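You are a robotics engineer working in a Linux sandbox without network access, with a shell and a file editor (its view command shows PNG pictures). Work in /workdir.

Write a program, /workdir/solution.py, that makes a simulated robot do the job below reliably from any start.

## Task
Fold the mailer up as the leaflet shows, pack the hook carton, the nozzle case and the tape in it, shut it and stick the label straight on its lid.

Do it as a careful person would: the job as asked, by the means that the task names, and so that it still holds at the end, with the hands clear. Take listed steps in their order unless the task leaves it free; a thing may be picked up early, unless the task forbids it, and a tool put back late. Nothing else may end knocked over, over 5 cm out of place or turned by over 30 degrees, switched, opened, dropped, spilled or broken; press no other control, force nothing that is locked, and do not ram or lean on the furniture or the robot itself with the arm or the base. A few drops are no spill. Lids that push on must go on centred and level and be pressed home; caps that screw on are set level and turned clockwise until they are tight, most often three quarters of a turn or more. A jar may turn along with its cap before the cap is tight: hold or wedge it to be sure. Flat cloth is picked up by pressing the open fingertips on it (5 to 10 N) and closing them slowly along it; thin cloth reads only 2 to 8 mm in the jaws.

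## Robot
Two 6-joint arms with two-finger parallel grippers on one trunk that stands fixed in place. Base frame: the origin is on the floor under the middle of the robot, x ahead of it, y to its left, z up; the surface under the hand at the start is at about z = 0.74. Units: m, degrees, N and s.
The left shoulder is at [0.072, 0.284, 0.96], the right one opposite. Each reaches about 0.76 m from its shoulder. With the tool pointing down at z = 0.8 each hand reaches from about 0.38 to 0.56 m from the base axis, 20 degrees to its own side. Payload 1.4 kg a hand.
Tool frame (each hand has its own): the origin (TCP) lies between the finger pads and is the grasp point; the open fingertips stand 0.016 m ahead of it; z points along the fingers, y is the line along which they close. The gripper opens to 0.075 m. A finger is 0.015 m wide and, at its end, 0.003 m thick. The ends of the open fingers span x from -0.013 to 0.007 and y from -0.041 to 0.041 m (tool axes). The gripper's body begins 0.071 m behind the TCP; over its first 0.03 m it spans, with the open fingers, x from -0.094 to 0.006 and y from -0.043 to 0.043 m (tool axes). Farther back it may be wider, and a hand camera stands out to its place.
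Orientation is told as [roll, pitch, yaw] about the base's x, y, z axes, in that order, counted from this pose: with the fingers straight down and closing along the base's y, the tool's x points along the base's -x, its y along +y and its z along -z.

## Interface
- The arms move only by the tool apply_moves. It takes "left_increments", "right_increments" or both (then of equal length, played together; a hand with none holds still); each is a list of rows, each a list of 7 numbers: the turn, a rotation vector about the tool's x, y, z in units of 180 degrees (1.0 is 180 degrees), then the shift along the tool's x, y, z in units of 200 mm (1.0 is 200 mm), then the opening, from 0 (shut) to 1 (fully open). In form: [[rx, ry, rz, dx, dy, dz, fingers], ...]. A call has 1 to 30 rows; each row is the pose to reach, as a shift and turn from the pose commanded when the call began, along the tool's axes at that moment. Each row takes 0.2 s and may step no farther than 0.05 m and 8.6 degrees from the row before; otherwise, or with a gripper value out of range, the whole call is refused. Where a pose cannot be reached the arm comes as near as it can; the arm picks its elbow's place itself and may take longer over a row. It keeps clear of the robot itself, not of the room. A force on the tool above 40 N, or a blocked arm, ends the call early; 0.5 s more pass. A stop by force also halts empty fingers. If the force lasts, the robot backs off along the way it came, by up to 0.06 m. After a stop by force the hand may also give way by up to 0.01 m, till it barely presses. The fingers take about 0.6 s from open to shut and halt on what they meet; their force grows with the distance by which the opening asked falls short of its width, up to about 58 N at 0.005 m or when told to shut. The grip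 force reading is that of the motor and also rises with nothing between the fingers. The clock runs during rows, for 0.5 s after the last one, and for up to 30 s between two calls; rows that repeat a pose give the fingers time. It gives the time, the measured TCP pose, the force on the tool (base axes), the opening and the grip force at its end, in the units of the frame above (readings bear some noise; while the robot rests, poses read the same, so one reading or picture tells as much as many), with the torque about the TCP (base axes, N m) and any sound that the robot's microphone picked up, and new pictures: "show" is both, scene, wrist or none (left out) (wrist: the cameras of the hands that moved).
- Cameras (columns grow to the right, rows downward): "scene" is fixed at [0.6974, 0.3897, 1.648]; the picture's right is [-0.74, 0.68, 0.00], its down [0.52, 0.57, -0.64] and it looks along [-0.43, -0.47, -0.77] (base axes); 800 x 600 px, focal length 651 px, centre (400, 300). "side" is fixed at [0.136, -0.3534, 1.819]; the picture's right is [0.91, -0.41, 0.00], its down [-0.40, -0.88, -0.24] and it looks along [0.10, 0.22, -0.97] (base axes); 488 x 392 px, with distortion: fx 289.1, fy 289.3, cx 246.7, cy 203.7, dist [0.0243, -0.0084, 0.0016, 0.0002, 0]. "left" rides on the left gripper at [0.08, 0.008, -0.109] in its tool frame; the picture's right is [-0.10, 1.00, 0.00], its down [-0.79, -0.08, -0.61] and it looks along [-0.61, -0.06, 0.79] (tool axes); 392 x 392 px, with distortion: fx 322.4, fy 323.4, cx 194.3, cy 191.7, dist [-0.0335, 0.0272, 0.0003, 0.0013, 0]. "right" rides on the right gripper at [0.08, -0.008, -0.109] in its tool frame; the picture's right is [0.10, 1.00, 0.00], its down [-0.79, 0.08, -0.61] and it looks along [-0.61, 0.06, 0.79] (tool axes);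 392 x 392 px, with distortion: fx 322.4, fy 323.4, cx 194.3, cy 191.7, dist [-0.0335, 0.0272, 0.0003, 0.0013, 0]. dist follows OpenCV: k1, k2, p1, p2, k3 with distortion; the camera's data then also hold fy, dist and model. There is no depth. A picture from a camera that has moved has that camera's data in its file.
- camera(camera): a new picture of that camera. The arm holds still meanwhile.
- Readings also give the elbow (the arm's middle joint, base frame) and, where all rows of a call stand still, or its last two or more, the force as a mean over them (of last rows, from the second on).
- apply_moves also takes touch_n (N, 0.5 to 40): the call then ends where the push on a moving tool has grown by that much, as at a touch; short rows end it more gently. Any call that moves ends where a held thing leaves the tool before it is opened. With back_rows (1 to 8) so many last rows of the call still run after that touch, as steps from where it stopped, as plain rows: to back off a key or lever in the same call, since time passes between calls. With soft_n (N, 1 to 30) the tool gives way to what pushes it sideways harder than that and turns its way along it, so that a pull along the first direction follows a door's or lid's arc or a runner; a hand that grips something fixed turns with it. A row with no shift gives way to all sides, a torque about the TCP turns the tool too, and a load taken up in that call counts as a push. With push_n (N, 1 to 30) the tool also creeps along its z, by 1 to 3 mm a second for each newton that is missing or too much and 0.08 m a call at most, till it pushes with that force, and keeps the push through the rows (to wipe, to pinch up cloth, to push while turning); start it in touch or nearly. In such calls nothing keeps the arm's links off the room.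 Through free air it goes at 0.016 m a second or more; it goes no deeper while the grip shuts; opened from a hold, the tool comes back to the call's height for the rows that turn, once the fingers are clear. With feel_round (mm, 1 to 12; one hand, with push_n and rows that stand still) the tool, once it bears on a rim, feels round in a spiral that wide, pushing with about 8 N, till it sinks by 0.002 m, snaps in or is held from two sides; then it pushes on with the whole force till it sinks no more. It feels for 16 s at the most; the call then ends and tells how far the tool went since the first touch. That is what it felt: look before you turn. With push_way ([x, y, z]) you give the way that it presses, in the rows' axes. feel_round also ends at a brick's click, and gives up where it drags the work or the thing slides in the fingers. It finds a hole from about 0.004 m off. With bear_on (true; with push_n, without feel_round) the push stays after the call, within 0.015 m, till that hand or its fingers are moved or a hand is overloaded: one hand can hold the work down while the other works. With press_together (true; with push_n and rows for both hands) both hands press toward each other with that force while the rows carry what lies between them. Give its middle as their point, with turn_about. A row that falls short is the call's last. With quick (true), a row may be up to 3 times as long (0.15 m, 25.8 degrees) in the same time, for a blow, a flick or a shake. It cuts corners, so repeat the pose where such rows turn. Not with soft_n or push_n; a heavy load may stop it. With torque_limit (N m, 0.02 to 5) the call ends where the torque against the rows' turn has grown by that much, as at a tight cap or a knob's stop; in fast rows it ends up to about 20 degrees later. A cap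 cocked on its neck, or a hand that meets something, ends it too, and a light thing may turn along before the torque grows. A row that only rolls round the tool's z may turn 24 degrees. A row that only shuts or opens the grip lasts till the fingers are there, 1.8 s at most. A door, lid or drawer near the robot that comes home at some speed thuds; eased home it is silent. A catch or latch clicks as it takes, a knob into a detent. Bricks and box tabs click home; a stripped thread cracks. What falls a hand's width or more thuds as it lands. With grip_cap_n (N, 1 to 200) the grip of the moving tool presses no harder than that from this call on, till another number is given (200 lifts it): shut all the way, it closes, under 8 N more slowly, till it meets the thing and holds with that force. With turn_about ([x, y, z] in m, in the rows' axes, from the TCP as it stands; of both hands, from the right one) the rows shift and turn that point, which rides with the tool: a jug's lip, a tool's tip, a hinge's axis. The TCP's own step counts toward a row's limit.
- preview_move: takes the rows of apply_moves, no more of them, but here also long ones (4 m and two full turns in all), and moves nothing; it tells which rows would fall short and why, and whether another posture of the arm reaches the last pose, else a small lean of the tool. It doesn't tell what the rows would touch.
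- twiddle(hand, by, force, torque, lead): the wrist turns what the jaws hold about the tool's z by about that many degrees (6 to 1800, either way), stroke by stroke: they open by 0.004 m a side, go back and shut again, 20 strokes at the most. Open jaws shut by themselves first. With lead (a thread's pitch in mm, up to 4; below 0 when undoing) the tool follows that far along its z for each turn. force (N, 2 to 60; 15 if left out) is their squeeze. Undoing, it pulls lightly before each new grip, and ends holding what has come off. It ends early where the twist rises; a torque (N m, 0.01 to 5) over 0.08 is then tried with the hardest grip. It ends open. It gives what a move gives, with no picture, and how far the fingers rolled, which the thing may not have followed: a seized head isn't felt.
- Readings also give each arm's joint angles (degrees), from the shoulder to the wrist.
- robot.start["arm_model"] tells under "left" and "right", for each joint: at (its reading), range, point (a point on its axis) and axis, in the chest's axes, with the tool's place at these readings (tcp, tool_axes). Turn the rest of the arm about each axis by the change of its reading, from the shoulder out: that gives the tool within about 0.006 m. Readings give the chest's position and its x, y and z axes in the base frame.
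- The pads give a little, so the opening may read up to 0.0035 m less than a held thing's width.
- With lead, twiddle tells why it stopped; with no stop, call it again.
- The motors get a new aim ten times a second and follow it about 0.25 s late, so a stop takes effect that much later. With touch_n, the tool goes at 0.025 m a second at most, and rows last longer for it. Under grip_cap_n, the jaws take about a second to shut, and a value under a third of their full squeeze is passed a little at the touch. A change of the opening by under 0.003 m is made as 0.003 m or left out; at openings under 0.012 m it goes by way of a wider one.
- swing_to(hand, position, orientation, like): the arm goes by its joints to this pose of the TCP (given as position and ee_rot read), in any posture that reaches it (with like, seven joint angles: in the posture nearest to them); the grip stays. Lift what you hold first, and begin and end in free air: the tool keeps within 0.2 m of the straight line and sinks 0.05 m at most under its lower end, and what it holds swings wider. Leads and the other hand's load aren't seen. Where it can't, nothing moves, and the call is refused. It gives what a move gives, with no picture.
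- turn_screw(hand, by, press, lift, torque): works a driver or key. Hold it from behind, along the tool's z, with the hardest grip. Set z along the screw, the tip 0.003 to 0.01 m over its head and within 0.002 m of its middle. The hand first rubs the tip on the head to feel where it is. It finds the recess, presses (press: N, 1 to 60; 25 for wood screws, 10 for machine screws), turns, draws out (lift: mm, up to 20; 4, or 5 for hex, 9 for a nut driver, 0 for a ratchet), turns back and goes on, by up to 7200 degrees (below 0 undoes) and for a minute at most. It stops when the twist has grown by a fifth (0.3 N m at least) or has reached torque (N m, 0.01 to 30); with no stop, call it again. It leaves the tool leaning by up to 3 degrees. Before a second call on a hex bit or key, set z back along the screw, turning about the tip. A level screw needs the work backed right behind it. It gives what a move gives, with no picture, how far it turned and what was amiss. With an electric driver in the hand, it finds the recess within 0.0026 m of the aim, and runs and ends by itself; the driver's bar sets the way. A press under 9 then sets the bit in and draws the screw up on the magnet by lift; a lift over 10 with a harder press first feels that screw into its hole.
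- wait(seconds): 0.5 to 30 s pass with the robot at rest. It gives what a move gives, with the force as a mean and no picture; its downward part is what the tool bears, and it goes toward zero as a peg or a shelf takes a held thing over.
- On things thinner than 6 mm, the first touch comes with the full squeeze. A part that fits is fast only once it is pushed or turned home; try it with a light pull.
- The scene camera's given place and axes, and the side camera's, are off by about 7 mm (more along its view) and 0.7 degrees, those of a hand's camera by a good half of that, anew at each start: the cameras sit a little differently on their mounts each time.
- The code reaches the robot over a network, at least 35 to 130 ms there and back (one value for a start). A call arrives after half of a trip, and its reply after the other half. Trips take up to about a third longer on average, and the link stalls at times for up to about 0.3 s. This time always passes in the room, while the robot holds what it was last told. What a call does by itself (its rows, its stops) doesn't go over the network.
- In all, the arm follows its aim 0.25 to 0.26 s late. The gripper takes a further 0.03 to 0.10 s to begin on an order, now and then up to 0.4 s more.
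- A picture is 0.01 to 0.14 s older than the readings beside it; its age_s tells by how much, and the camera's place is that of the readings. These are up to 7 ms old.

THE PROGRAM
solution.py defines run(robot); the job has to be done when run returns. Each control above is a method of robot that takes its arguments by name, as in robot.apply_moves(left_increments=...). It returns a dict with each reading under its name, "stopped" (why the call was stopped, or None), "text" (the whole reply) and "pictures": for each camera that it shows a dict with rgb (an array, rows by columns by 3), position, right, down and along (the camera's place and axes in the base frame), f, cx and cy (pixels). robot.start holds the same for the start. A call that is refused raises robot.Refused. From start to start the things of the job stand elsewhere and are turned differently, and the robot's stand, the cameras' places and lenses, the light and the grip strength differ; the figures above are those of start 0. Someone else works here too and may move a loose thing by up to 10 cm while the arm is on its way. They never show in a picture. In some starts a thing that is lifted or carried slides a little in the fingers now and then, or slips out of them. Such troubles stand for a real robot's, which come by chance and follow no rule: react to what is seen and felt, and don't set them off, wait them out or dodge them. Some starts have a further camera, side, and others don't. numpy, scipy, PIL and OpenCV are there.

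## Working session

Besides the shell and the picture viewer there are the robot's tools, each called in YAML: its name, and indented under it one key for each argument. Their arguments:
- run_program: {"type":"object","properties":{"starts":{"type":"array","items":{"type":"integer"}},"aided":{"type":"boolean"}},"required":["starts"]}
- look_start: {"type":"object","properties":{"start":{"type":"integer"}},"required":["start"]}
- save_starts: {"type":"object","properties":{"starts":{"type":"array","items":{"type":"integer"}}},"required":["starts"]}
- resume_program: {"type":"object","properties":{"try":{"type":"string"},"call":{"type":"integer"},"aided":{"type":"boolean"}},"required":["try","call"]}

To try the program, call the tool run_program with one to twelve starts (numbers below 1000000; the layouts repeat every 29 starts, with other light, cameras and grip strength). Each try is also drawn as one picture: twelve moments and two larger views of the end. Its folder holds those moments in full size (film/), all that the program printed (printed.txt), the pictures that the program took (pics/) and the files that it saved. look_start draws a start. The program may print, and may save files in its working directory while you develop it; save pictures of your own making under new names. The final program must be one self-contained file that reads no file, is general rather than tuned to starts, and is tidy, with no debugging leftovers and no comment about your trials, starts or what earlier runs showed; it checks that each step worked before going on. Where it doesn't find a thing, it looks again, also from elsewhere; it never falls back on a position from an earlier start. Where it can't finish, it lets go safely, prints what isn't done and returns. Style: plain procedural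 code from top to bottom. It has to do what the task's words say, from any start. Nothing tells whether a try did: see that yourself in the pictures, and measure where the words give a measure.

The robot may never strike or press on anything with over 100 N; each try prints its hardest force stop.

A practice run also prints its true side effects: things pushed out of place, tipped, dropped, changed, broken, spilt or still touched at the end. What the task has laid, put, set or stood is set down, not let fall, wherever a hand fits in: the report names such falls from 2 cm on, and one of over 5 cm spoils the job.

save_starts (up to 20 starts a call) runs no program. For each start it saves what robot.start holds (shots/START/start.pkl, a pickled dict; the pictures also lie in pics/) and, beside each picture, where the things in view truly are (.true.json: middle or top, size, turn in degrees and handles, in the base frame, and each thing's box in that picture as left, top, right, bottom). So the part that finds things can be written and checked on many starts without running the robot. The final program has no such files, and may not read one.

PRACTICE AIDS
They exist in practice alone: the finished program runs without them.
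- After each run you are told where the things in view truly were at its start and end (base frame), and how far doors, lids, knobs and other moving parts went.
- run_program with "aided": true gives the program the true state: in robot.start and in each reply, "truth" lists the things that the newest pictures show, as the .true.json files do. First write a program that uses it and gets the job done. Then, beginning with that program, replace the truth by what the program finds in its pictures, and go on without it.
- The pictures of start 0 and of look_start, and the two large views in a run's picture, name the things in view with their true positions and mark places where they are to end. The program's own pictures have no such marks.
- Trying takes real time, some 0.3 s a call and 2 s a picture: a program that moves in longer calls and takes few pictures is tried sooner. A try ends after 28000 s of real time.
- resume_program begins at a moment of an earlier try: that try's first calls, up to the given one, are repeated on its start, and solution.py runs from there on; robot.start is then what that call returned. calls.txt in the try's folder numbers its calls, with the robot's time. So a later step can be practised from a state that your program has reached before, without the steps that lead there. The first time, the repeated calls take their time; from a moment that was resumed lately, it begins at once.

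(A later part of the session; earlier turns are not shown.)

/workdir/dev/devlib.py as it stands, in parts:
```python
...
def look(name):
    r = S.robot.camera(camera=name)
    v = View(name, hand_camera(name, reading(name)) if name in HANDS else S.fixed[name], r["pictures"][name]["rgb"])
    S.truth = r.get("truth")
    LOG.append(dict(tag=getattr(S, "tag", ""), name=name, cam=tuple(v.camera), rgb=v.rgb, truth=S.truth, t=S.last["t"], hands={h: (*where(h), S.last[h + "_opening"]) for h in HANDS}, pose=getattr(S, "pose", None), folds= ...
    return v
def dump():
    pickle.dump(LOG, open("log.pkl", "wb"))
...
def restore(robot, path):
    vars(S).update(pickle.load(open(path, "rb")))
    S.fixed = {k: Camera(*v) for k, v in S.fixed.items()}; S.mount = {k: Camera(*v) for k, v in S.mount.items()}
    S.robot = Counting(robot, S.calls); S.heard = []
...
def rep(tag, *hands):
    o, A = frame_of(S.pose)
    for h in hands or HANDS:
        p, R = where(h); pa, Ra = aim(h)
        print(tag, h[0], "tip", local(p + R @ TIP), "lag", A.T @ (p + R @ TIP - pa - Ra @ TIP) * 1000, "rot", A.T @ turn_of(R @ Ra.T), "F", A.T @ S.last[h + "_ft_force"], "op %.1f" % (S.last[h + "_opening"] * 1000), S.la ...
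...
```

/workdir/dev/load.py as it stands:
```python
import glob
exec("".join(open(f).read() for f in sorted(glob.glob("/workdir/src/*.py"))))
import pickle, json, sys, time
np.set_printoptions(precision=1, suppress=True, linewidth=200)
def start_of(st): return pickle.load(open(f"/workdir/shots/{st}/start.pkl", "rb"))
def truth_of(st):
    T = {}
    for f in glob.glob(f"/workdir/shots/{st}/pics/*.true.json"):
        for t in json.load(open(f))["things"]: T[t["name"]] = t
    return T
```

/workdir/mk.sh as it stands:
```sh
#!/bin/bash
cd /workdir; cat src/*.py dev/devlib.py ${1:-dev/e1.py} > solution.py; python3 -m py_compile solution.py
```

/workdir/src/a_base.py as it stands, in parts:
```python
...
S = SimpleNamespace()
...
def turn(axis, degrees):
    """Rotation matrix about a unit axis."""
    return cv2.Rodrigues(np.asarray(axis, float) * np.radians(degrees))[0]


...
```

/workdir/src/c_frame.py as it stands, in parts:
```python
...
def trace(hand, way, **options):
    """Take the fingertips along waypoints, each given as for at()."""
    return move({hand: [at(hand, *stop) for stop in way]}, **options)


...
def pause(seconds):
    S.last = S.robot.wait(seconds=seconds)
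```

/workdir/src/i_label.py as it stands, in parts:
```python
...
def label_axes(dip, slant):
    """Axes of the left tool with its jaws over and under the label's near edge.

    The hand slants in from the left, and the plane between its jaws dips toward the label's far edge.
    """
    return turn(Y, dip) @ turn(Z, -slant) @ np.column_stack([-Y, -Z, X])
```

```bash
cd /workdir && cat src/f_sides.py src/g_pack.py src/h_lid.py; cat dev/show.py dev/show2.py
```

```text
# ---------------------------------------------------------------- ears and side walls

def bear_down(hand, force):
    """Lower the hand till it presses on the mailer with about that force."""
    for _ in range(5):
        missing = force / STIFFNESS - lag(hand)[2]
        if missing < 1:
            break
        p, R = aim(hand)
        go(hand, p - Z * missing / 1000, R, step=0.005)


def let_go(hand, opening, back):
    """Take the load off, open the jaws so wide and draw them back so far (mm)."""
    p, R = where(hand)
    go(hand, p, R)
    go(hand, p, R, opening / 1000, rest=2, grip_cap_n=200)
    go(hand, p - R[:, 2] * back / 1000, R)


def turned(hand, point, axis, angle):
    """Waypoint that turns the hand about a line of the mailer's frame."""
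    origin, frame = frame_of(S.pose)
    centre, spin, (p, R) = origin + frame @ point / 1000, turn(frame @ axis, angle), aim(hand)
    return centre + spin @ (p - centre), spin @ R, S.opening[hand]


def tilt_front_wall(hand, angle):
    move({hand: [turned(hand, [-54, 0, 1.5], Y, angle - S.folds["front"])]}, swing=3)
    S.folds["front"] = angle


def shift_mailer(hand, pose):
    """Slide the mailer, which this hand holds, to a new pose."""
    p, R = where(hand)
    go(hand, p, R)
    spin = turn(Z, pose[2] - S.pose[2])
    go(hand, frame_of(pose)[0] + spin @ (p - frame_of(S.pose)[0]), spin @ R, step=0.015, swing=4)
    S.pose = np.array(pose, float)
    go(hand, *where(hand))


def take_front_wall(hand):
    angle = S.folds["front"]
    ahead, z = polar(angle, 46.5)
    point, axes = np.array([-54 - ahead, 60, z]), stance(-90, 90 - angle, 26)
    trace(hand, [(point - 60 * axes[:, 2] + [0, 0, 50], axes, 45), (point - 50 * axes[:, 2], axes, 45)])
    trace(hand, [(point, axes, 45)], step=0.02)
    trace(hand, [(point, axes, 0)], rest=3)


def insist(hand, stop, most=30):
    """Make up for what the arm gives under a springy load at this stop."""
    for _ in range(2):
        extra = -lag(hand)
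        trace(hand, [(stop[0] + extra * min(1, most / np.linalg.norm(extra)), *stop[1:])], step=0.01)


EAR_STANCES = {"back": {0: (0, 0, 52), 45: (5, 5, 56), 80: (20, 32, 48), 105: (22, 48, 30), 138: (15, 48, 28)},
               "front": {0: (-45, 20, 20), 45: (0, 25, 35), 90: (-15, 28, 35), 138: (-60, 10, 45)}}


def fold_ear(hand, wall, peak=146):
    """Push an ear round from behind with the shut fingertips, so far that it springs back to square.

    They slide toward the ear's end meanwhile, so that their friction keeps the wall drawn upright.
    """
    def stop(bend, along, off=5):
        R, p = placings({wall: upright, "left %s ear" % wall: bend})["left %s ear" % wall]
        stances = EAR_STANCES[wall]
        angles = [np.interp(bend, list(stances), column) for column in zip(*stances.values())]
        return R @ [85 if wall == "back" else -83, 90 + along, -off] + p, stance(*angles), 0

    upright = S.folds[wall] if wall == "front" else (S.folds[wall] + 85) / 2
    first = min(S.folds["%s %s ear" % (hand, wall)], 60)
    point, axes, _ = stop(first, 30, off=22)
    trace(hand, [(point + [0, 40, 70], axes), (point + [0, 35, 5], axes), (point, axes)])
    way = [stop(bend, np.interp(bend, [0, 70, peak], [32, 28, 40])) for bend in np.linspace(first, peak, 10)]
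    trace(hand, way, step=0.015)
    insist(hand, way[-1])
    pause(3)
    trace(hand, [stop(125, 43), stop(105, 48), stop(90, 52), stop(70, 45, off=14)], step=0.015)
    point, axes, _ = stop(70, 45, off=14)
    trace(hand, [(point + [0, 45, 60], axes)])


def on_inner_wall(outer, roll, along, u=0.0):
    """Point on the outer face of the left inner wall, so far from its crease."""
    R, p = placings({"left outer": outer, "left top": roll / 2, "left inner": roll / 2})["left inner"]
    return R @ [u, 165.1 + along, 0] + p


def leaning(out, ahead):
    """Axes of a tool that points ahead and keeps its pads level along u."""
    return turn(X, -out) @ stance(0, ahead)


def raise_side(hand):
    """Take the flat side panel up by its cut edge and crease its outer wall, which springs half way back."""
    def edge(out, z):
        return (0, 227.3 + out, z), stance(0, 3, 8), 55, 1

    def face(outer, roll, along, out, ahead, opening):
        return on_inner_wall(outer, roll, along) + [0, 0, floor - 1], leaning(out, ahead), opening, 1

    trace(hand, [((20, 220, 130), stance(0, 3, 25), 55), edge(10, 50), edge(10, 12)])
    trace(hand, [edge(10, -5)], step=0.005)
    floor = lag(hand)[2] - 5
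    trace(hand, [edge(9, floor - 0.5), edge(-14, floor - 0.5)], step=0.005)
    trace(hand, [face(3, 10, 48, 8, 3, 55), face(8, 20, 48, 12, 3, 55), face(15, 25, 48, 20, 3, 55)], step=0.02)
    rep("edge", hand)
    trace(hand, [face(30, 30, 48, 35, 10, 55), face(45, 30, 48, 40, 15, 50), face(60, 30, 48, 40, 20, 45),
                 face(75, 30, 48, 40, 25, 45), face(90, 35, 48, 40, 25, 45)], step=0.02)
    trace(hand, [face(60, 20, 48, 40, 20, 45), face(30, 10, 55, 45, 15, 55), face(25, 0, 90, 45, 15, 55)], step=0.02)


def pinch_ears(hand):
    """Stand the back wall up by its ear, then take both ears of this side where their ends meet.

    A light pinch that slides down them draws the back wall the rest of the way.
    """
    def on_ear(angle, v, opening, back=0):
        R, p = placings({"back": angle})["back"]
        axes = turn(Y, 90 - angle) @ leaning(0, 44)
        return R @ [81, v, 23] + p - back * axes[:, 2], axes, opening

    axes, angle = leaning(0, 40), S.folds["back"]
    trace(hand, [((0, 190, 170), leaning(20, 25), 28), ((-5, 94, 130), leaning(0, 30), 28)])
    if angle < 80:
        trace(hand, [on_ear(angle, 94, 28, 60)])
        trace(hand, [on_ear(angle, 94, 28)], step=0.02)
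        trace(hand, [on_ear(angle, 91, 0)], rest=3)
        trace(hand, [on_ear(a, 90, 0) for a in np.linspace(angle, 92, 5)[1:]])
        peek("standing", hand, hand)
        trace(hand, [on_ear(88, 92, 28)], rest=2)
        locate("stood")
    else:
        trace(hand, [((14, 94, 80), axes, 28)])
    trace(hand, [((11, 93, 22), axes, 28)], step=0.015)
    trace(hand, [((11, 90, 22), axes, 0)], rest=6, grip_cap_n=8)
    peek("light", hand, hand)
    level = where(hand)[0][2] - (86.5 - S.folds["back"]) / 900
    for _ in range(6):
        missing = where(hand)[0][2] - level
        if missing < 0.001:
            break
        go(hand, aim(hand)[0] - Z * (missing + 0.001), aim(hand)[1], step=0.004)
        rep("   step", hand)
    locate("slid")
    go(hand, *aim(hand), rest=3, grip_cap_n=200)
    bear_down(hand, 19)
    peek("firm", hand, hand)


def roll_side(hand):
    """Roll the side wall over the ears and squeeze it. A light pinch that slides down then draws the tabs home."""
    def face(outer, roll, out, ahead, opening):
        axes = leaning(out, ahead)
        return on_inner_wall(outer, roll, 45, -10) + 3 * axes[:, 1], axes, opening, -1

    axes = leaning(0, 28)
    trace(hand, [((-10, 235, 110), leaning(40, 15), 0), ((-10, 230, 60), leaning(50, 15), 0)])
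    trace(hand, [face(25, 5, 50, 15, 0), face(45, 15, 50, 15, 0), face(70, 20, 45, 20, 0), face(90, 35, 35, 28, 0),
                 face(90, 60, 20, 28, 0), face(90, 85, 0, 28, 10)], step=0.02)
    peek("over", hand, hand)
    trace(hand, [((-10, 42, 72), axes, 70, -1)], rest=1)
    peek("open", hand, hand)
    trace(hand, [((-10, v, z), axes, opening, -1) for v, z, opening in ((43, 58, 68), (49, 43, 56))], step=0.008)
    peek("half", hand, hand)
    trace(hand, [((-8, v, z), axes, opening, -1) for v, z, opening in ((59, 31, 42), (73, 22, 26))], step=0.008)
    peek("rolled", hand, hand)
    trace(hand, [((-8, 90, 24), axes, 0)], rest=3)
    peek("squeezed", hand, hand)
    trace(hand, [((-8, 90, 22), axes, 0)], rest=3, grip_cap_n=10)
    peek("light", hand, hand)
    trace(hand, [((-8, 90, 2), axes, 0)], step=0.004)
    clicked = "click" in S.last["text"]
    peek("slid", hand, hand)
    return clicked


def hold_side(hand):
    """Pinch the finished side wall, the hand leaning well back out of the other one's way."""
    axes = leaning(0, 44)
    trace(hand, [((-5, 90, 20), leaning(0, 28), 24)], rest=2, grip_cap_n=200)
    trace(hand, [((8, 90, 22), axes, 24)])
    trace(hand, [((8, 90, 22), axes, 0)], rest=3)
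    bear_down(hand, 19)


def prepare_side(hand):
    trace(hand, [((60, 200, 130), stance(0, 0, 30), 0)])
    fold_ear(hand, "back")
    locate("back ear")
    fold_ear(hand, "front")
    locate("front ear")
    raise_side(hand)
    locate("raised")
# ---------------------------------------------------------------- packing

# Length and width of each thing, and where along v it goes (mm).
GOODS = {"hook carton": (75, 48, 52), "nozzle case": (62, 40, 1), "tape": (49, 49, -52)}


def choose_grasp(name, centre, yaw):
    """Hand's yaw and lean for a thing, and whether it is taken by its ends."""
    heading = np.degrees(np.arctan2(centre[1] + 0.3, centre[0] - 0.06))
    yaws = [heading + k for k in (0, 20, -20, 40, -40, 65, -65, 90, -90)] if name == "tape" else [yaw, yaw + 180]
    choices = [(y, lean, False) for lean in (32, 36, 40, 44) for y in yaws]
    if name == "nozzle case":
        choices += [(y + 90, lean, True) for lean in (32, 36, 40) for y in yaws]
    for hand_yaw, lean, by_ends in choices:
        R = turn(Z, hand_yaw) @ stance(0, lean)
        if all(room("right", *read_pose("right", centre + Z * up + 0.004 * R[:, 2] - R @ TIP, R)) > 3 for up in (0, 0.05)):
            return hand_yaw, lean, by_ends
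    raise Failed("the %s is out of reach" % name)


def pick(name, centre, yaw):
    """Take a thing gently by two sides and lift it."""
    hand_yaw, lean, by_ends = choose_grasp(name, centre, yaw)
    width = GOODS[name][0 if by_ends else 1] / 1000
    R, opening = turn(Z, hand_yaw) @ stance(0, lean), min(JAW, width + 0.022)
    p = centre + turn(Z, hand_yaw) @ [0.004, 0, -0.002] - R @ TIP
    move({"right": [(p + Z * 0.05 - 0.04 * R[:, 2], R, opening), (p + Z * 0.025, R, opening)]})
    go("right", p, R, step=0.008)
    go("right", p, R, 0, rest=6, grip_cap_n=12)
    rep("gripped", "right"); print("grip", S.last["right_grip_force"], hand_yaw, lean, by_ends)
    go("right", p + Z * 0.05, R, step=0.015, holding=True)
    return lean, by_ends


def put_in(name, lean, by_ends):
    """Set the held thing on the mailer's floor. Beside a wall the hand leans away from it."""
    v, width = -GOODS[name][2], GOODS[name][0 if by_ends else 1]
    axes = stance(-90, 0, lean) if by_ends else leaning(-v / 4.7, lean)
    u, z = 0 if by_ends else lean * 1.3 - 33, 14
    p, R = aim("right")
    move({"right": [(np.r_[p[:2] - 0.1 * unit(p[:2] - [0.06, -0.3]), TABLE + 0.13], R, 0),
                    at("right", (u - 12, v * 0.6, 110), axes)]}, holding=True)
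    trace("right", [((u, v * 0.7, 60), axes), ((u, v, 25), axes)], step=0.015, holding=True)
    trace("right", [((u, v, z), axes)], step=0.005)
    rep("down", "right")
    trace("right", [((u, v, z), axes, width + 6)], rest=2)
    trace("right", [((u, v, 32), axes, width + 6)], step=0.008)
    trace("right", [((u - 3, v * 0.7, 60), axes, width + 6), ((u - 15, v * 0.6, 115), axes, width + 6)])
# ---------------------------------------------------------------- the lid

def on_lid(lid, flap, u, v):
    """Point on the outer face of the lid or its flap, from its place on the flat blank."""
    R, p = placings({"back": 90, "lid": lid, "flap": flap})["lid" if u < 223 else "flap"]
    return R @ [u, v, 0] + p


def take_side(hand):
    """Pinch a finished side wall from above and bear down on it."""
    axes = leaning(0, 48)
    travel({hand: at(hand, (-32, 135, 110), leaning(15, 30), 26)})
    trace(hand, [((-26, 90, 84), leaning(0, 44), 26)])
    trace(hand, [((-14, 90, 48), axes, 26)], step=0.015)
    trace(hand, [((-14, 90, 48), axes, 0)], rest=3, grip_cap_n=200)
    bear_down(hand, 20)


def leave_side(hand):
    let_go(hand, 26, 0)
    trace(hand, [((-26, 90, 82), leaning(0, 44), 26), ((-32, 135, 110), leaning(15, 30), 26)], step=0.025)


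def crease_flap():
    """Pinch the flap and fold it right over, so that it springs back to about square.

    The lid is tipped back meanwhile, as the hand cannot point upward.
    """
    def stop(lid, flap, opening=0, back=0):
        point, axes, _ = grip("flap", {"back": 90, "lid": lid, "flap": flap}, (254, 50), 35)
        return point - back * axes[:, 2], axes @ turn(Z, 180), opening

    lid = S.folds["back"] + S.folds["lid"] - 90
    travel({"right": at("right", *stop(lid, 0, 45, 60))})
    trace("right", [stop(lid, 0, 45)], step=0.02)
    trace("right", [stop(lid, 0)], rest=3, grip_cap_n=200)
    peek("pinched", "scene", *HANDS)
    for state in ((-15, 30), (-30, 70), (-44, 110), (-53, 135), (-55, 146)):
        trace("right", [stop(*state)], swing=5)
        peek("%d %d" % state, "scene", *HANDS)
    pause(4)
    trace("right", [stop(-44, 115), stop(-25, 90), stop(0, 80)], swing=5)
    peek("back", "scene", *HANDS)
    trace("right", [stop(0, 80, 24)], rest=2)
    trace("right", [stop(-4, 80, 24, 55)])


def crease_wing(hand):
    """Pinch a wing and fold it square; it springs half way back."""
    def stop(bend, opening, back=0):
        point, axes, _ = grip("left wing", {"back": 90, "lid": lid, "left wing": bend}, (176, 120), 22)
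        return point - back * axes[:, 2], axes, opening

    lid = S.folds["back"] + S.folds["lid"] - 90
    travel({hand: at(hand, *stop(5, 56, 50))})
    trace(hand, [stop(2, 56)], step=0.02)
    trace(hand, [stop(2, 0)], rest=3, grip_cap_n=200)
    trace(hand, [stop(bend, 0) for bend in np.linspace(2, 96, 8)], rest=6)
    peek("square", "scene", hand)
    trace(hand, [stop(72, 0), stop(52, 0)])
    trace(hand, [stop(52, 24)], rest=2)
    trace(hand, [stop(52, 24, 45)])


def flatten_wing(hand, gap):
    """Push a creased wing in with one finger and squeeze it toward the lid, so that it springs back to square."""
    def stop(v, opening, off=1):
        return R @ [168, v, -off] + p, axes, opening, 1

    folds = {"back": 90, "lid": S.folds["back"] + S.folds["lid"] - 90}
    R, p = placings(folds)["lid"]
    axes = grip("left wing", folds, (176, 120), 22)[1]
    travel({hand: at(hand, *stop(142, 34, 9))})
    trace(hand, [stop(84, 34, 9), stop(68, 32, 4), stop(59, 28)], step=0.012)
    peek("in", "scene", hand)
    trace(hand, [stop(58, gap)], rest=6)
    peek("squeezed", "scene", hand)
    trace(hand, [stop(60, 30), stop(74, 36, 4), stop(125, 36, 7)], step=0.015)


def astride(lid, flap, ahead, along=42, slack=0):
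    """Stop with the near fingertip on the flap, so far from its crease, and the far finger on the lid."""
    axes = stance(-90, ahead, 0) @ turn(Y, -np.interp(lid + flap, [70, 150], [35, 15]))
    front, ridge = on_lid(lid, flap, 223 + along, 0), on_lid(lid, 0, 222.9, 0)
    down = on_lid(lid, 0, 221.9, 0) - ridge
    back = ridge + down * ((front - ridge) @ axes[:, 2]) / (down @ axes[:, 2]) * (ahead < lid)
    return front, axes, (back - front) @ axes[:, 1] + slack, -1


def on_ridge(lid, u, ahead, opening, down=0):
    """Stop with the far finger's tip on the lid."""
    return on_lid(lid, 0, u, 0) - [0, 0, down], stance(-90, ahead, 0) @ turn(Y, -15), opening, 1


def shut_lid(hand):
    """Hold the flap folded under between the jaws, swing the lid down, let the flap out and press the lid home."""
    lid = S.folds["back"] + S.folds["lid"] - 90
    point, *rest = astride(lid, S.folds["flap"], 0, slack=10)
    travel({hand: at(hand, point + [0, 110, 15], stance(-90, 0, 42), *rest[1:])})
    trace(hand, [(point + [0, 0, 12], *rest)], step=0.02)
    for state in ((lid + 8, 90, -3, 42, 7), (lid + 12, 102, -6, 42, 4), (8, 115, -3), (14, 118, 20), (27, 118, 34), (40, 118, 44), (52, 118, 46), (63, 118, 46, 38)):
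        trace(hand, [astride(*state)], step=0.008, swing=5)
        peek("%d %d" % state[:2], "scene", hand)
    checkpoint("m")
    for state in ((68, 203, 30, 45, 2), (72, 203, 12, 45, 2), (90, 203, 5, 45, 6)):
        trace(hand, [on_ridge(*state)], step=0.008, swing=5)
        peek("%d %d" % (state[0], state[2]), "scene", hand)
    pause(15)
    trace(hand, [on_ridge(90, 203, 5, 45, -12)], step=0.003)
    peek("slow", "scene")
    trace(hand, [on_ridge(90, 203, 5, 45, -70)], step=0.015)
import sys, pickle, cv2, numpy as np, glob
run = sorted(glob.glob(f"/workdir/runs/{sys.argv[1]}*"))[-1]
L = pickle.load(open(run + "/log.pkl", "rb"))
if len(sys.argv) == 2:
    print([(i, e["tag"], e["name"]) for i, e in enumerate(L)]); sys.exit()
idx = eval("list(" + sys.argv[2] + ")") if sys.argv[2] != "all" else range(len(L))
size = int(sys.argv[3]) if len(sys.argv) > 3 else 392
cols = int(sys.argv[4]) if len(sys.argv) > 4 else 4
sys.path.insert(0, "/workdir/dev"); exec(open("/workdir/dev/load.py").read())
ims = []
for i in idx:
    e = L[i]; im = e["rgb"][..., ::-1]
    if e["name"] in ("scene", "side"):
        cam = Camera(*e["cam"]); c = np.array([e["pose"][0] + 0.02, e["pose"][1], 0.8]); q = project(cam, c)
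        r = cam.focal[0] * 0.22 / np.linalg.norm(c - cam.p)
        M = np.array([[size / 2 / r, 0, size / 2 - q[0] * size / 2 / r], [0, size / 2 / r, size / 2 - q[1] * size / 2 / r]])
        im = cv2.warpAffine(im, M, (size, size), flags=cv2.INTER_CUBIC)
    else: im = cv2.resize(im[::-1, ::-1], (size, size), interpolation=cv2.INTER_CUBIC)
    im = np.ascontiguousarray(im); cv2.putText(im, f"{i % len(L)} {e['tag']} {e['name']}", (3, 14), 0, 0.5, (0, 0, 255), 1); ims.append(im)
while len(ims) % cols and len(ims) > cols: ims.append(ims[0] * 0)
cv2.imwrite("/workdir/v/a.png", np.vstack([np.hstack(ims[i:i + cols]) for i in range(0, len(ims), cols)]))
import sys, pickle, cv2, numpy as np, glob
# show2 RUN idx size cols x y z half
run = sorted(glob.glob(f"/workdir/runs/{sys.argv[1]}*"))[-1]
L = pickle.load(open(run + "/log.pkl", "rb"))
idx = eval("list(" + sys.argv[2] + ")"); size = int(sys.argv[3]); cols = int(sys.argv[4]); c = np.array(list(map(float, sys.argv[5:8]))); half = float(sys.argv[8])
exec(open("/workdir/dev/load.py").read())
ims = []
for i in idx:
    e = L[i]; im = e["rgb"][..., ::-1]
    if e["name"] in ("scene", "side"):
        cam = Camera(*e["cam"]); q = project(cam, c); r = cam.focal[0] * half / np.linalg.norm(c - cam.p)
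        M = np.array([[size / 2 / r, 0, size / 2 - q[0] * size / 2 / r], [0, size / 2 / r, size / 2 - q[1] * size / 2 / r]])
        im = cv2.warpAffine(im, M, (size, size), flags=cv2.INTER_CUBIC)
    else: im = cv2.resize(im, (size, size), interpolation=cv2.INTER_CUBIC)
    im = np.ascontiguousarray(im); cv2.putText(im, f"{i % len(L)} {e['tag']} {e['name']}", (3, 14), 0, 0.5, (0, 0, 255), 1); ims.append(im)
while len(ims) % cols and len(ims) > cols: ims.append(ims[0] * 0)
cv2.imwrite("/workdir/v/a.png", np.vstack([np.hstack(ims[i:i + cols]) for i in range(0, len(ims), cols)]))
```

```bash
cd /workdir && ls runs | tail -5; ls runs/107_start28 runs/107_start28/film; cat runs/107_start28/printed.txt | tail -30; python3 dev/show.py 107; cat shots/28/pics/*scene.true.json | python3 -c "
import json,sys
for t in json.load(sys.stdin):
    if 'label' in t['name']: print(t)"
```

```text
103_start28
104_start28
105_start28
106_start28
107_start28
runs/107_start28:
calls.txt
ck_p.pkl
film
film.png
log.pkl
pics
printed.txt
solution.py

runs/107_start28/film:
00_574s.png
01_575s.png
02_576s.png
03_578s.png
04_579s.png
05_581s.png
06_581s.png
07_582s.png
08_583s.png
09_585s.png
10_586s.png
11_586s.png
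shut ([0.35, 0.374, 0.823], [0.1, 0.091, 0.0], -88.0, 0, [0.814, 0.832]) [0.386, 0.375, 0.777]
 l tip [-35.5  -3.7  84.8] lag [-1.4 -0.7 -0.2] rot [ 0.3  0.7 -0.1] F [-1.6  5.  -0.5] op 0.3 
b 50 0 ([0.35, 0.374, 0.827], [0.1, 0.091, 0.0], -88.0, 0, [0.814, 0.839]) [0.386, 0.375, 0.777]
 l tip [-31.8  -3.3  88.8] lag [-1.6 -0.3 -0.8] rot [ 0.4  0.5 -0.1] F [-0.8 -1.9 -1.6] op 0.3 
b 70 0 ([0.35, 0.374, 0.829], [0.1, 0.091, 0.0], -88.0, 0, [0.814, 0.844]) [0.386, 0.375, 0.777]
 l tip [-26.4  -2.2  92.3] lag [-1.9  0.8 -0.5] rot [0.7 0.8 0. ] F [-2.  -1.6 -1.7] op 0.3 
b 88 0 ([0.35, 0.374, 0.83], [0.1, 0.091, 0.0], -88.0, 0, [0.814, 0.846]) [0.386, 0.375, 0.777]
 l tip [-20.2  -2.   93.7] lag [-1.5  1.  -0.3] rot [ 0.5  0.6 -0.2] F [-2.5 -0.6 -0.6] op 0.3 
b 88 5 ([0.35, 0.374, 0.83], [0.1, 0.091, 0.0], -88.0, 0, [0.814, 0.846]) [0.386, 0.375, 0.777]
 l tip [-19.8  -0.8  95.8] lag [-2.1  2.2 -3.2] rot [ 0.8  1.1 -0.2] F [-1.6 -1.4 -3.6] op 0.3 
b 88 10 ([0.35, 0.374, 0.83], [0.1, 0.091, 0.0], -88.0, 0, [0.814, 0.846]) [0.387, 0.375, 0.777]
 l tip [-19.2  -0.8  97.7] lag [-3.5  2.2 -6.3] rot [ 1.2  1.7 -0.3] F [-1.6 -3.3 -7.7] op 0.3 
b 88 16 ([0.353, 0.375, 0.834], [0.1, 0.091, 0.0], -89.0, 2, [0.817, 0.85]) [0.388, 0.376, 0.78]
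 l tip [-16.1  -0.3 101.8] lag [-3.4  2.7 -8.2] rot [ 1.7  1.4 -0.7] F [ -3.1  -1.2 -10.2] op 0.3 
b 88 24 ([0.359, 0.375, 0.839], [0.1, 0.091, 0.0], -89.0, 6, [0.82, 0.857]) [0.391, 0.376, 0.783]
 l tip [-10.1   1.4 109.1] lag [-3.4  4.4 -8.9] rot [ 2.1  1.3 -1. ] F [ -1.4  -2.  -11.1] op 0.3 
CK p call 485 t 585.7 wall 30
[(0, 'shut', 'left'), (1, 'shut', 'scene'), (2, 'b 50 0', 'left'), (3, 'b 50 0', 'scene'), (4, 'b 70 0', 'left'), (5, 'b 70 0', 'scene'), (6, 'b 88 0', 'left'), (7, 'b 88 0', 'scene'), (8, 'b 88 5', 'left'), (9, 'b 88 5', 'scene'), (10, 'b 88 10', 'left'), (11, 'b 88 10', 'scene'), (12, 'b 88 16', 'left'), (13, 'b 88 16', 'scene'), (14, 'b 88 24', 'left'), (15, 'b 88 24', 'scene')]Traceback (most recent call last):
  File "<string>", line 4, in <module>
    if 'label' in t['name']: print(t)
                  ~^^^^^^^^
TypeError: string indices must be integers, not 'str'
```

```bash
cd /workdir && python3 dev/show2.py 107 "[1,3,7,11,13,15]" 440 3 0.36 0.375 0.81 0.11; cp v/a.png v/b.png; python3 dev/show.py 107 "[0,2,6,10,12,14]" 392 3; python3 -c "
import json,glob
for f in glob.glob('shots/28/pics/*scene.true.json'):
    d=json.load(open(f)); print(d.keys())
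    for k,v in d.items():
        if isinstance(v,list):
            for t in v:
                if 'label' in str(t): print(t)
"
```

```text
dict_keys(['time_s', 'things'])
{'name': 'label', 'centre': [0.349, 0.374, 0.815], 'size': [0.1, 0.091, 0.0], 'yaw': -88.0, 'tilt': 0, 'foot_top_z': [0.814, 0.816], 'box': [448, 455, 547, 555]}
```

View /workdir/v/b.png

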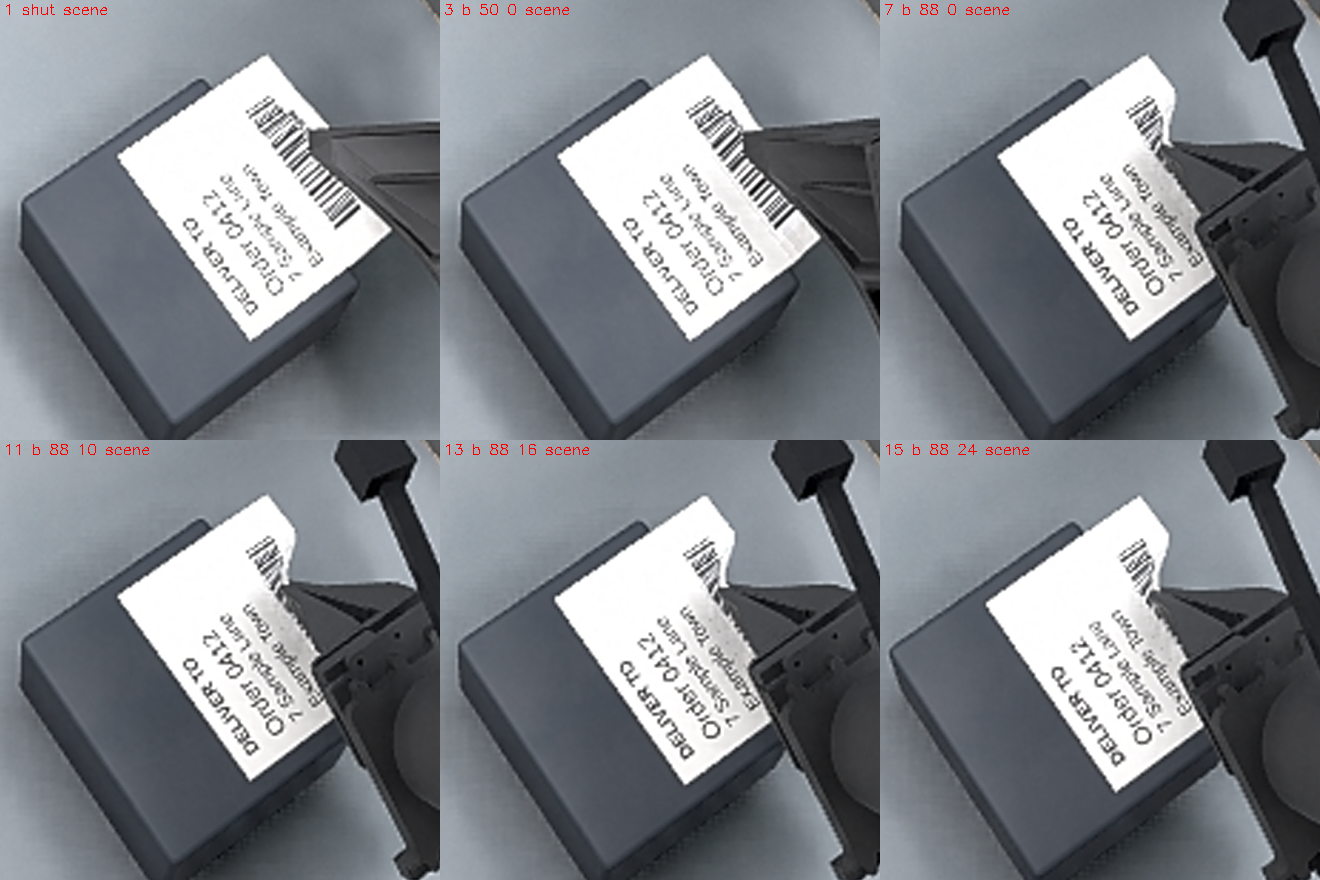

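View /workdir/v/a.png

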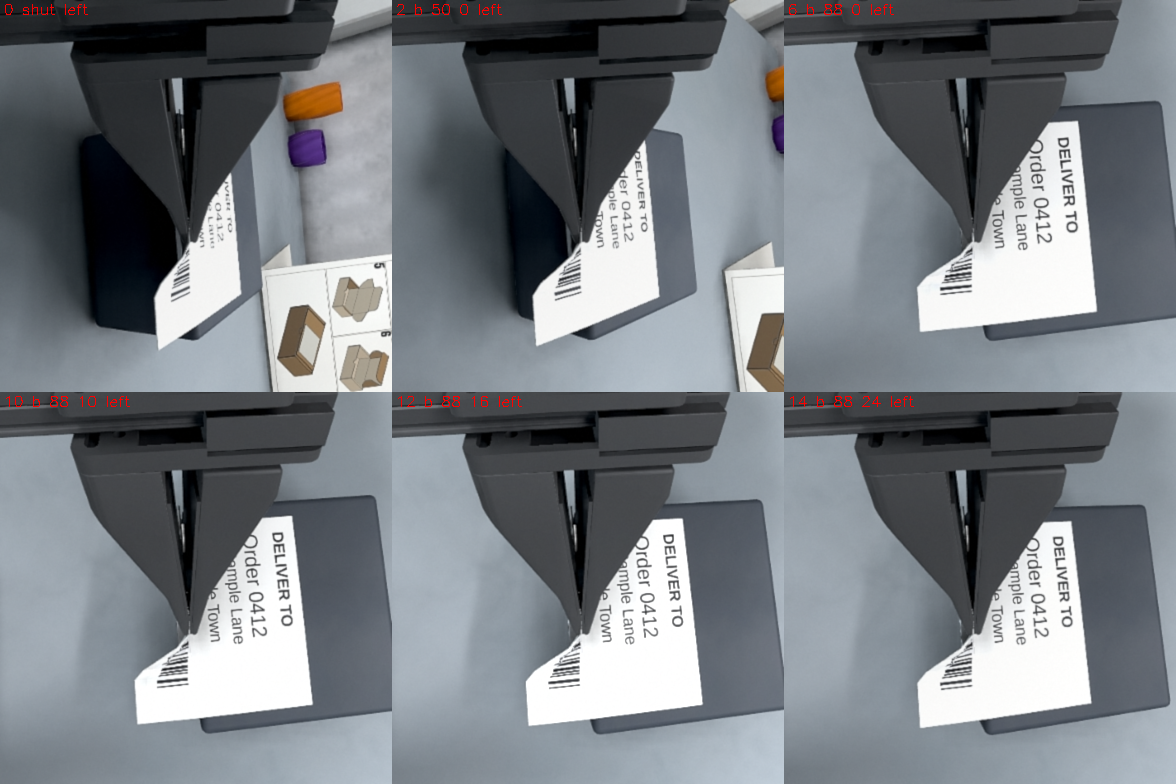

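```bash
cd /workdir && python3 dev/show.py 105; cat runs/105_start28/printed.txt | tail -22; python3 dev/show.py 106; cat runs/106_start28/printed.txt | tail -22; ls runs/105_start28/film
```

```text
[(0, 'shut', 'scene'), (1, 'shut', 'side'), (2, 'near', 'left'), (3, 'near', 'scene'), (4, 'in', 'left'), (5, 'in', 'scene'), (6, 'shut', 'left'), (7, 'shut', 'scene'), (8, 'z 85', 'left'), (9, 'z 85', 'scene'), (10, 'z 100', 'left'), (11, 'z 100', 'scene'), (12, 'z 120', 'left'), (13, 'z 120', 'scene'), (14, 'z 150', 'left'), (15, 'z 150', 'scene'), (16, 'z 190', 'left'), (17, 'z 190', 'scene')]
near ([0.349, 0.374, 0.815], [0.1, 0.091, 0.0], -88.0, 0, [0.814, 0.816]) [0.386, 0.375, 0.777]
 l tip [-59.2   3.7  87.4] lag [-1.2 -1.3  2.4] rot [ 0.2  0.7 -0.3] F [-0.9  1.5 -0.1] op 40.2 
in ([0.349, 0.374, 0.815], [0.1, 0.091, 0.0], -88.0, 0, [0.814, 0.816]) [0.386, 0.375, 0.777]
 l tip [-34.4  -2.   76.1] lag [-1.4 -2.   1.1] rot [0.1 0.4 0.1] F [-0.1 -0.8  2. ] op 40.2 
CK o call 461 t 574.4 wall 9
shut ([0.35, 0.374, 0.824], [0.1, 0.091, 0.0], -88.0, 0, [0.814, 0.834]) [0.387, 0.375, 0.777]
 l tip [-33.8  -3.1  84.8] lag [-0.8 -3.1  9.8] rot [-1.  -1.7 -0.1] F [-10.3   6.6  10.7] op 0.3 
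z 85 ([0.35, 0.374, 0.824], [0.1, 0.091, 0.0], -88.0, 0, [0.814, 0.834]) [0.387, 0.375, 0.777]
 l tip [-34.4  -1.8  86.3] lag [-1.4 -1.8  1.3] rot [ 0.1  0.1 -0.2] F [-0.4  1.2 -4.3] op 0.3 
z 100 ([0.347, 0.376, 0.825], [0.1, 0.091, 0.0], -88.0, 0, [0.814, 0.836]) [0.384, 0.377, 0.777]
 l tip [-37.    1.5  88.4] lag [ -6.    1.5 -11.6] rot [ 2.   3.9 -0.1] F [  5.3  -2.1 -15. ] op 0.3 
z 120 ([0.348, 0.379, 0.836], [0.1, 0.091, 0.0], -89.0, 7, [0.821, 0.851]) [0.381, 0.38, 0.785]
 l tip [-34.9   4.  101.9] lag [ -6.9   4.  -18.1] rot [ 3.6  4.8 -0.2] F [  2.1  -0.2 -14.8] op 0.3 
z 150 ([0.345, 0.384, 0.852], [0.1, 0.091, 0.0], -90.0, 20, [0.829, 0.876]) [0.367, 0.386, 0.798]
 l tip [-36.    8.5 125.8] lag [ -8.    8.5 -24.2] rot [ 5.7  5.4 -0.6] F [  2.4   1.6 -16.9] op 0.3 
z 190 ([0.332, 0.389, 0.868], [0.1, 0.091, 0.0], -92.0, 50, [0.828, 0.908]) [0.328, 0.395, 0.816]
 l tip [-42.5  12.3 154.6] lag [-14.5  12.3 -35.4] rot [ 8.7  7.3 -1.9] F [  0.2   0.2 -21.4] op 0.3 
CK p call 479 t 583.4 wall 29
[(0, 'shut', 'left'), (1, 'shut', 'scene'), (2, 'd 4', 'left'), (3, 'd 4', 'scene'), (4, 'd 8', 'left'), (5, 'd 8', 'scene'), (6, 'd 13', 'left'), (7, 'd 13', 'scene'), (8, 'd 19', 'left'), (9, 'd 19', 'scene'), (10, 'd 26', 'left'), (11, 'd 26', 'scene')]
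shut ([0.35, 0.374, 0.823], [0.1, 0.091, 0.0], -88.0, 0, [0.814, 0.832]) [0.386, 0.375, 0.777]
 l tip [-34.9  -3.3  85.1] lag [-4.4 -3.3  0.6] rot [-0.1  1.2 -0.4] F [-5.5  3.   2.1] op 0.3 
d 4 ([0.35, 0.374, 0.823], [0.1, 0.091, 0.0], -88.0, 0, [0.814, 0.832]) [0.386, 0.375, 0.777]
 l tip [-35.9  -2.1  84.8] lag [-1.5 -2.1 -0.5] rot [ 0.   1.1 -0.2] F [ 2.5  0.2 -1.5] op 0.3 
d 8 ([0.349, 0.374, 0.823], [0.1, 0.091, 0.0], -88.0, 0, [0.814, 0.832]) [0.385, 0.376, 0.777]
 l tip [-38.   -0.3  84.6] lag [ 0.4 -0.3 -1.5] rot [ 0.5  0.6 -0.1] F [10.1 -5.3 -5.6] op 0.3 
d 13 ([0.346, 0.376, 0.823], [0.1, 0.091, 0.0], -88.0, 0, [0.814, 0.832]) [0.382, 0.377, 0.777]
 l tip [-40.7   1.4  84.7] lag [ 2.8  1.4 -2.5] rot [ 0.9  0.5 -0. ] F [10.2 -2.  -8.1] op 0.3 
d 19 ([0.339, 0.378, 0.823], [0.1, 0.091, 0.0], -88.0, 0, [0.814, 0.832]) [0.376, 0.379, 0.777]
 l tip [-47.1   2.8  84.5] lag [ 2.4  2.8 -3.8] rot [1.3 0.6 0.2] F [ 8.3 -3.8 -4.3] op 0.3 
d 26 ([0.332, 0.379, 0.823], [0.1, 0.091, 0.0], -88.0, 0, [0.814, 0.832]) [0.369, 0.381, 0.777]
 l tip [-54.2   4.2  84.3] lag [ 2.3  4.2 -5.4] rot [1.7 0.9 0.2] F [ 6.1 -0.8 -8.6] op 0.3 
CK p call 479 t 582.0 wall 26
00_565s.png
01_568s.png
02_573s.png
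03_575s.png
04_576s.png
05_578s.png
06_578s.png
07_579s.png
08_580s.png
09_582s.png
10_584s.png
11_584s.png
```

```bash
cd /workdir && python3 dev/show2.py 105 "[7,11,13,15,17]" 440 3 0.35 0.385 0.83 0.12; cp v/a.png v/b.png; python3 dev/show.py 105 "[2,4,6,12,14,16]" 392 3; python3 -c "
import cv2,numpy as np
a=cv2.imread('v/a.png');b=cv2.imread('v/b.png')
b=cv2.resize(b,(a.shape[1],int(b.shape[0]*a.shape[1]/b.shape[1])))
cv2.imwrite('v/a.png',np.vstack([a,b]))"
```

```text
(no output)
```

View /workdir/v/a.png

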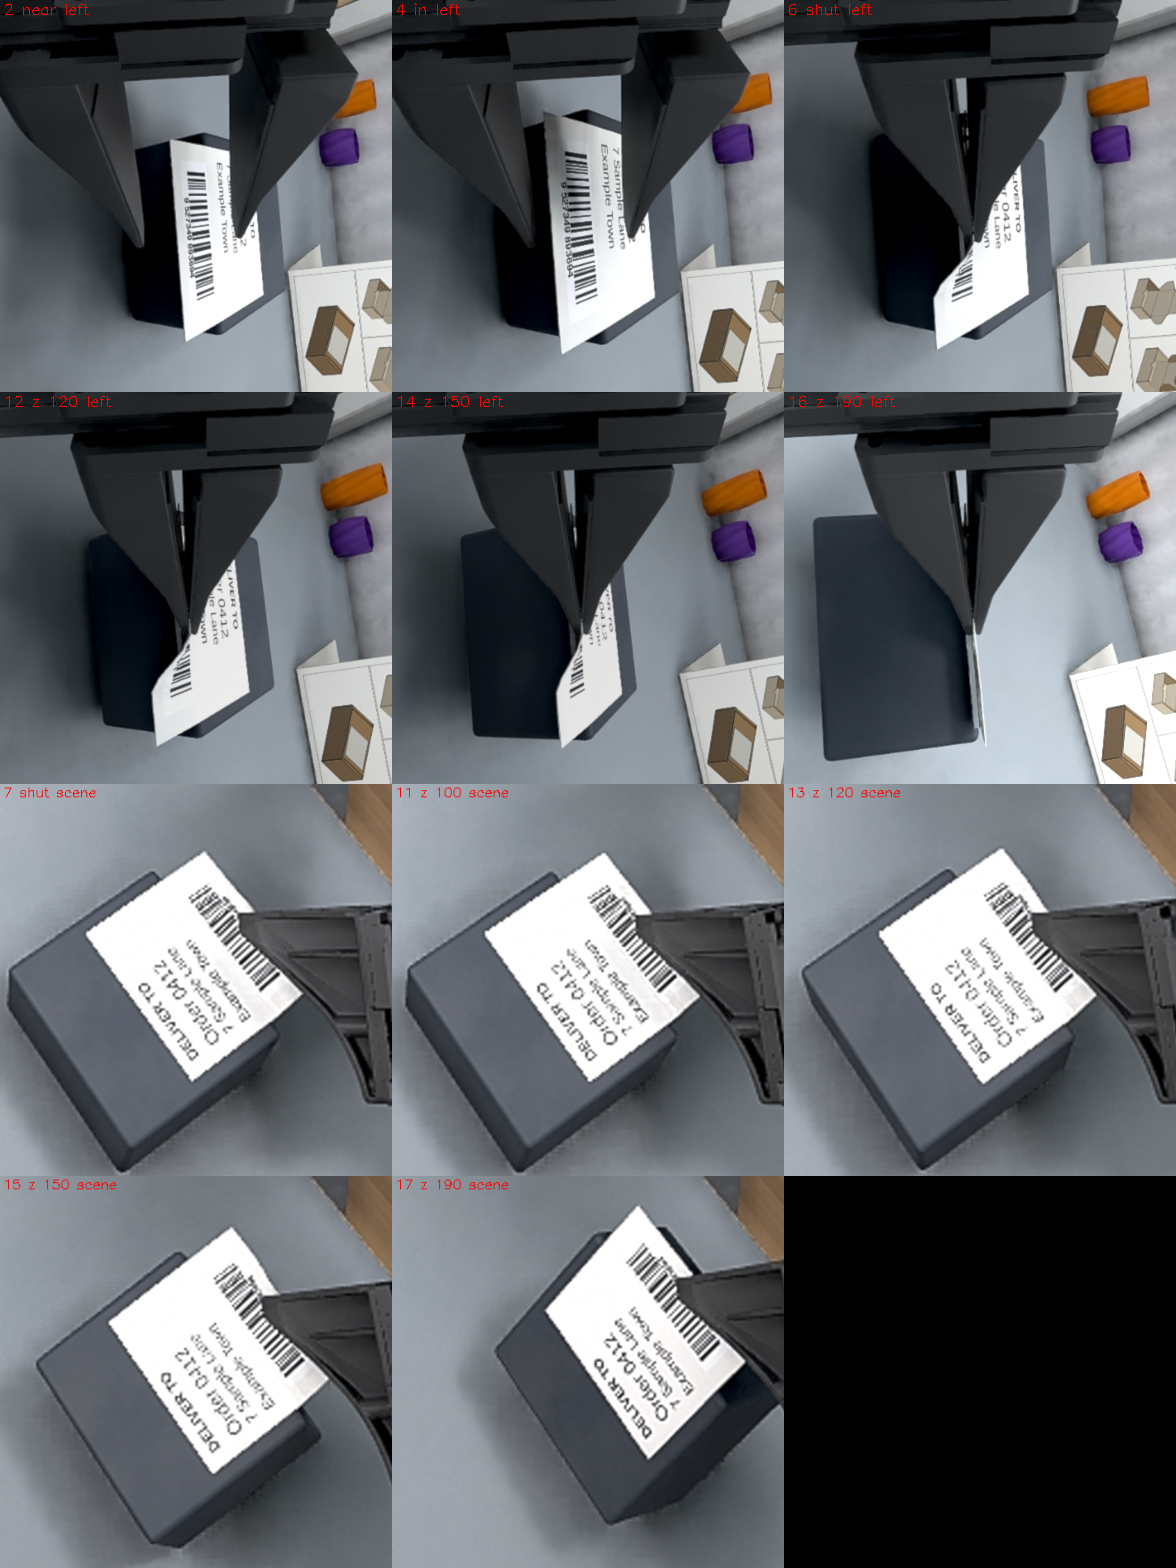

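```bash
cd /workdir && python3 - <<'E'
import pickle
L=pickle.load(open('runs/107_start28/log.pkl','rb'))
for t in L[1]['truth']:
    if 'label' in t['name'] or 'leaf' in t['name']: print(t)
print([t['name'] for t in L[1]['truth']])
c=pickle.load(open('runs/107_start28/ck_p.pkl','rb'))
print(c['last']['text'])
print(c['pose'],c['box'])
E
tail -5 runs/107_start28/calls.txt | cut -c1-300; cat dev/t12.py
```

```text
{'name': 'label', 'centre': [0.35, 0.374, 0.823], 'size': [0.1, 0.091, 0.0], 'yaw': -88.0, 'tilt': 0, 'foot_top_z': [0.814, 0.832]}
{'name': 'label feeder', 'centre': [0.386, 0.375, 0.777], 'size': [0.12, 0.118, 0.075], 'yaw': -88.0, 'tilt': 0, 'foot_top_z': [0.74, 0.815]}
['label', 'label feeder', 'order tray', 'mailer right wall top', 'mailer left wall top', 'mailer left outer wall', 'mailer right outer wall', 'mailer left lid wing', 'mailer right inner wall', 'mailer front wall', 'mailer lid', 'mailer back wall']
t: 585.7
left_position: [0.3315, 0.3852, 0.8581]
left_ee_rot: [-4.7, 30.0, 84.4]
left_ft_force: [-1.3, -2.1, -11.1]
left_wrist_torque: [-0.29, -0.03, 0.12]
left_opening: 0.0003
left_grip_force: 55.4
left_joint angles: [-37.5, 30.0, 0.0, 107.1, 60.9, 65.1, 44.2]
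left_elbow: [0.181, 0.3932, 1.1891]
right_position: [0.2968, -0.384, 0.9708]
right_ee_rot: [-2.7, -0.5, 1.6]
right_ft_force: [-0.5, 0.2, -0.6]
right_wrist_torque: [0.03, -0.04, -0.01]
right_opening: 0.0447
right_grip_force: 0.1
right_joint angles: [-15.0, 3.4, 0.0, 103.2, 72.2, 92.5, -16.6]
right_elbow: [0.094, -0.309, 1.224]
left joints allow a turn about the tool's z of: [170.0, -70.0]
chest position: [0.0001, 0.0002, 0.96]
chest axes: [[1.0, 0.0, -0.0001], [0.0, 1.0, -0.0001], [0.0001, 0.0001, 1.0]]
[0.33865938 0.37447485 2.37043015] [ 0.41426983 -0.02805768  2.37043015]
481 584.4 s camera
482 584.5 s camera
483 585.7 s apply_moves
484 585.8 s camera
485 585.9 s camera
exec(open("/workdir/dev/geo.py").read())
LAB = [(np.array(truth_of(s)["label"]["centre"]), truth_of(s)["label"]["yaw"] + 90) for s in range(29)]

def body(w, hand="left"):
    parts, q = hand_parts(hand, w); o, A = frame_of(S.pose)
    return min((body_dist(P @ A.T + o * 1000).min(), k) for k, P in parts.items())
```

```bash
cd /workdir && cat > dev/e3.py <<'E'
def lab(tag, *cams):
    S.tag = tag
    for c in cams: look(c)
    T = {t["name"]: t for t in S.truth or []}
    t = T.get("label"); f = T.get("label feeder"); S.T = T
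    print(tag, t and (t["centre"], t["yaw"], t["tilt"], t["foot_top_z"]), f and (f["centre"], f["yaw"], f["tilt"]))
    rep("", "left")
def run(robot):
    restore(robot, "/workdir/runs/105_start28/ck_o.pkl")
    hand = "left"
    def st(b, pull=0, v=-3, roll=0, op=0, slant=35):
        d = np.array([-np.cos(np.radians(b)), 0, np.sin(np.radians(b))])
        Rr = turn(X, roll); piv = np.array([-18, 0 if abs(v) < 10 else 16.7, 75.0])
        return (piv + Rr @ (np.array([-18, v, 75]) + (19 + pull) * d - piv), Rr @ label_axes(b, slant), op)
    trace(hand, [st(32)], rest=3)
    trace(hand, [st(b) for b in (50, 70, 90, 108)], swing=5); lab("108", "scene")
    trace(hand, [st(108, 8)], step=0.004); pause(12); lab("108 pulled", "scene", "left")
    trace(hand, [st(108), st(90), st(60)], swing=5)
    trace(hand, [st(60, 0, roll=12)], swing=3); lab("roll+", "scene")
    trace(hand, [st(60, 0, roll=-12)], swing=3); lab("roll-", "scene")
    trace(hand, [st(60), st(32)], swing=5)
    trace(hand, [st(32, op=30)], rest=3); lab("open", "scene")
    trace(hand, [st(32, v=30, op=30)], step=0.01); lab("left", "scene", "left")
    trace(hand, [st(32, v=30)], rest=3)
    trace(hand, [st(b, v=30) for b in (50, 70, 85)], swing=5); lab("85", "scene")
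    for roll in (10, 25, 40):
        trace(hand, [st(85, v=30, roll=roll)], swing=3); lab("roll %d" % roll, "scene", "left")
    dump()
E
./mk.sh dev/e3.py
```

```text
(no output)
```

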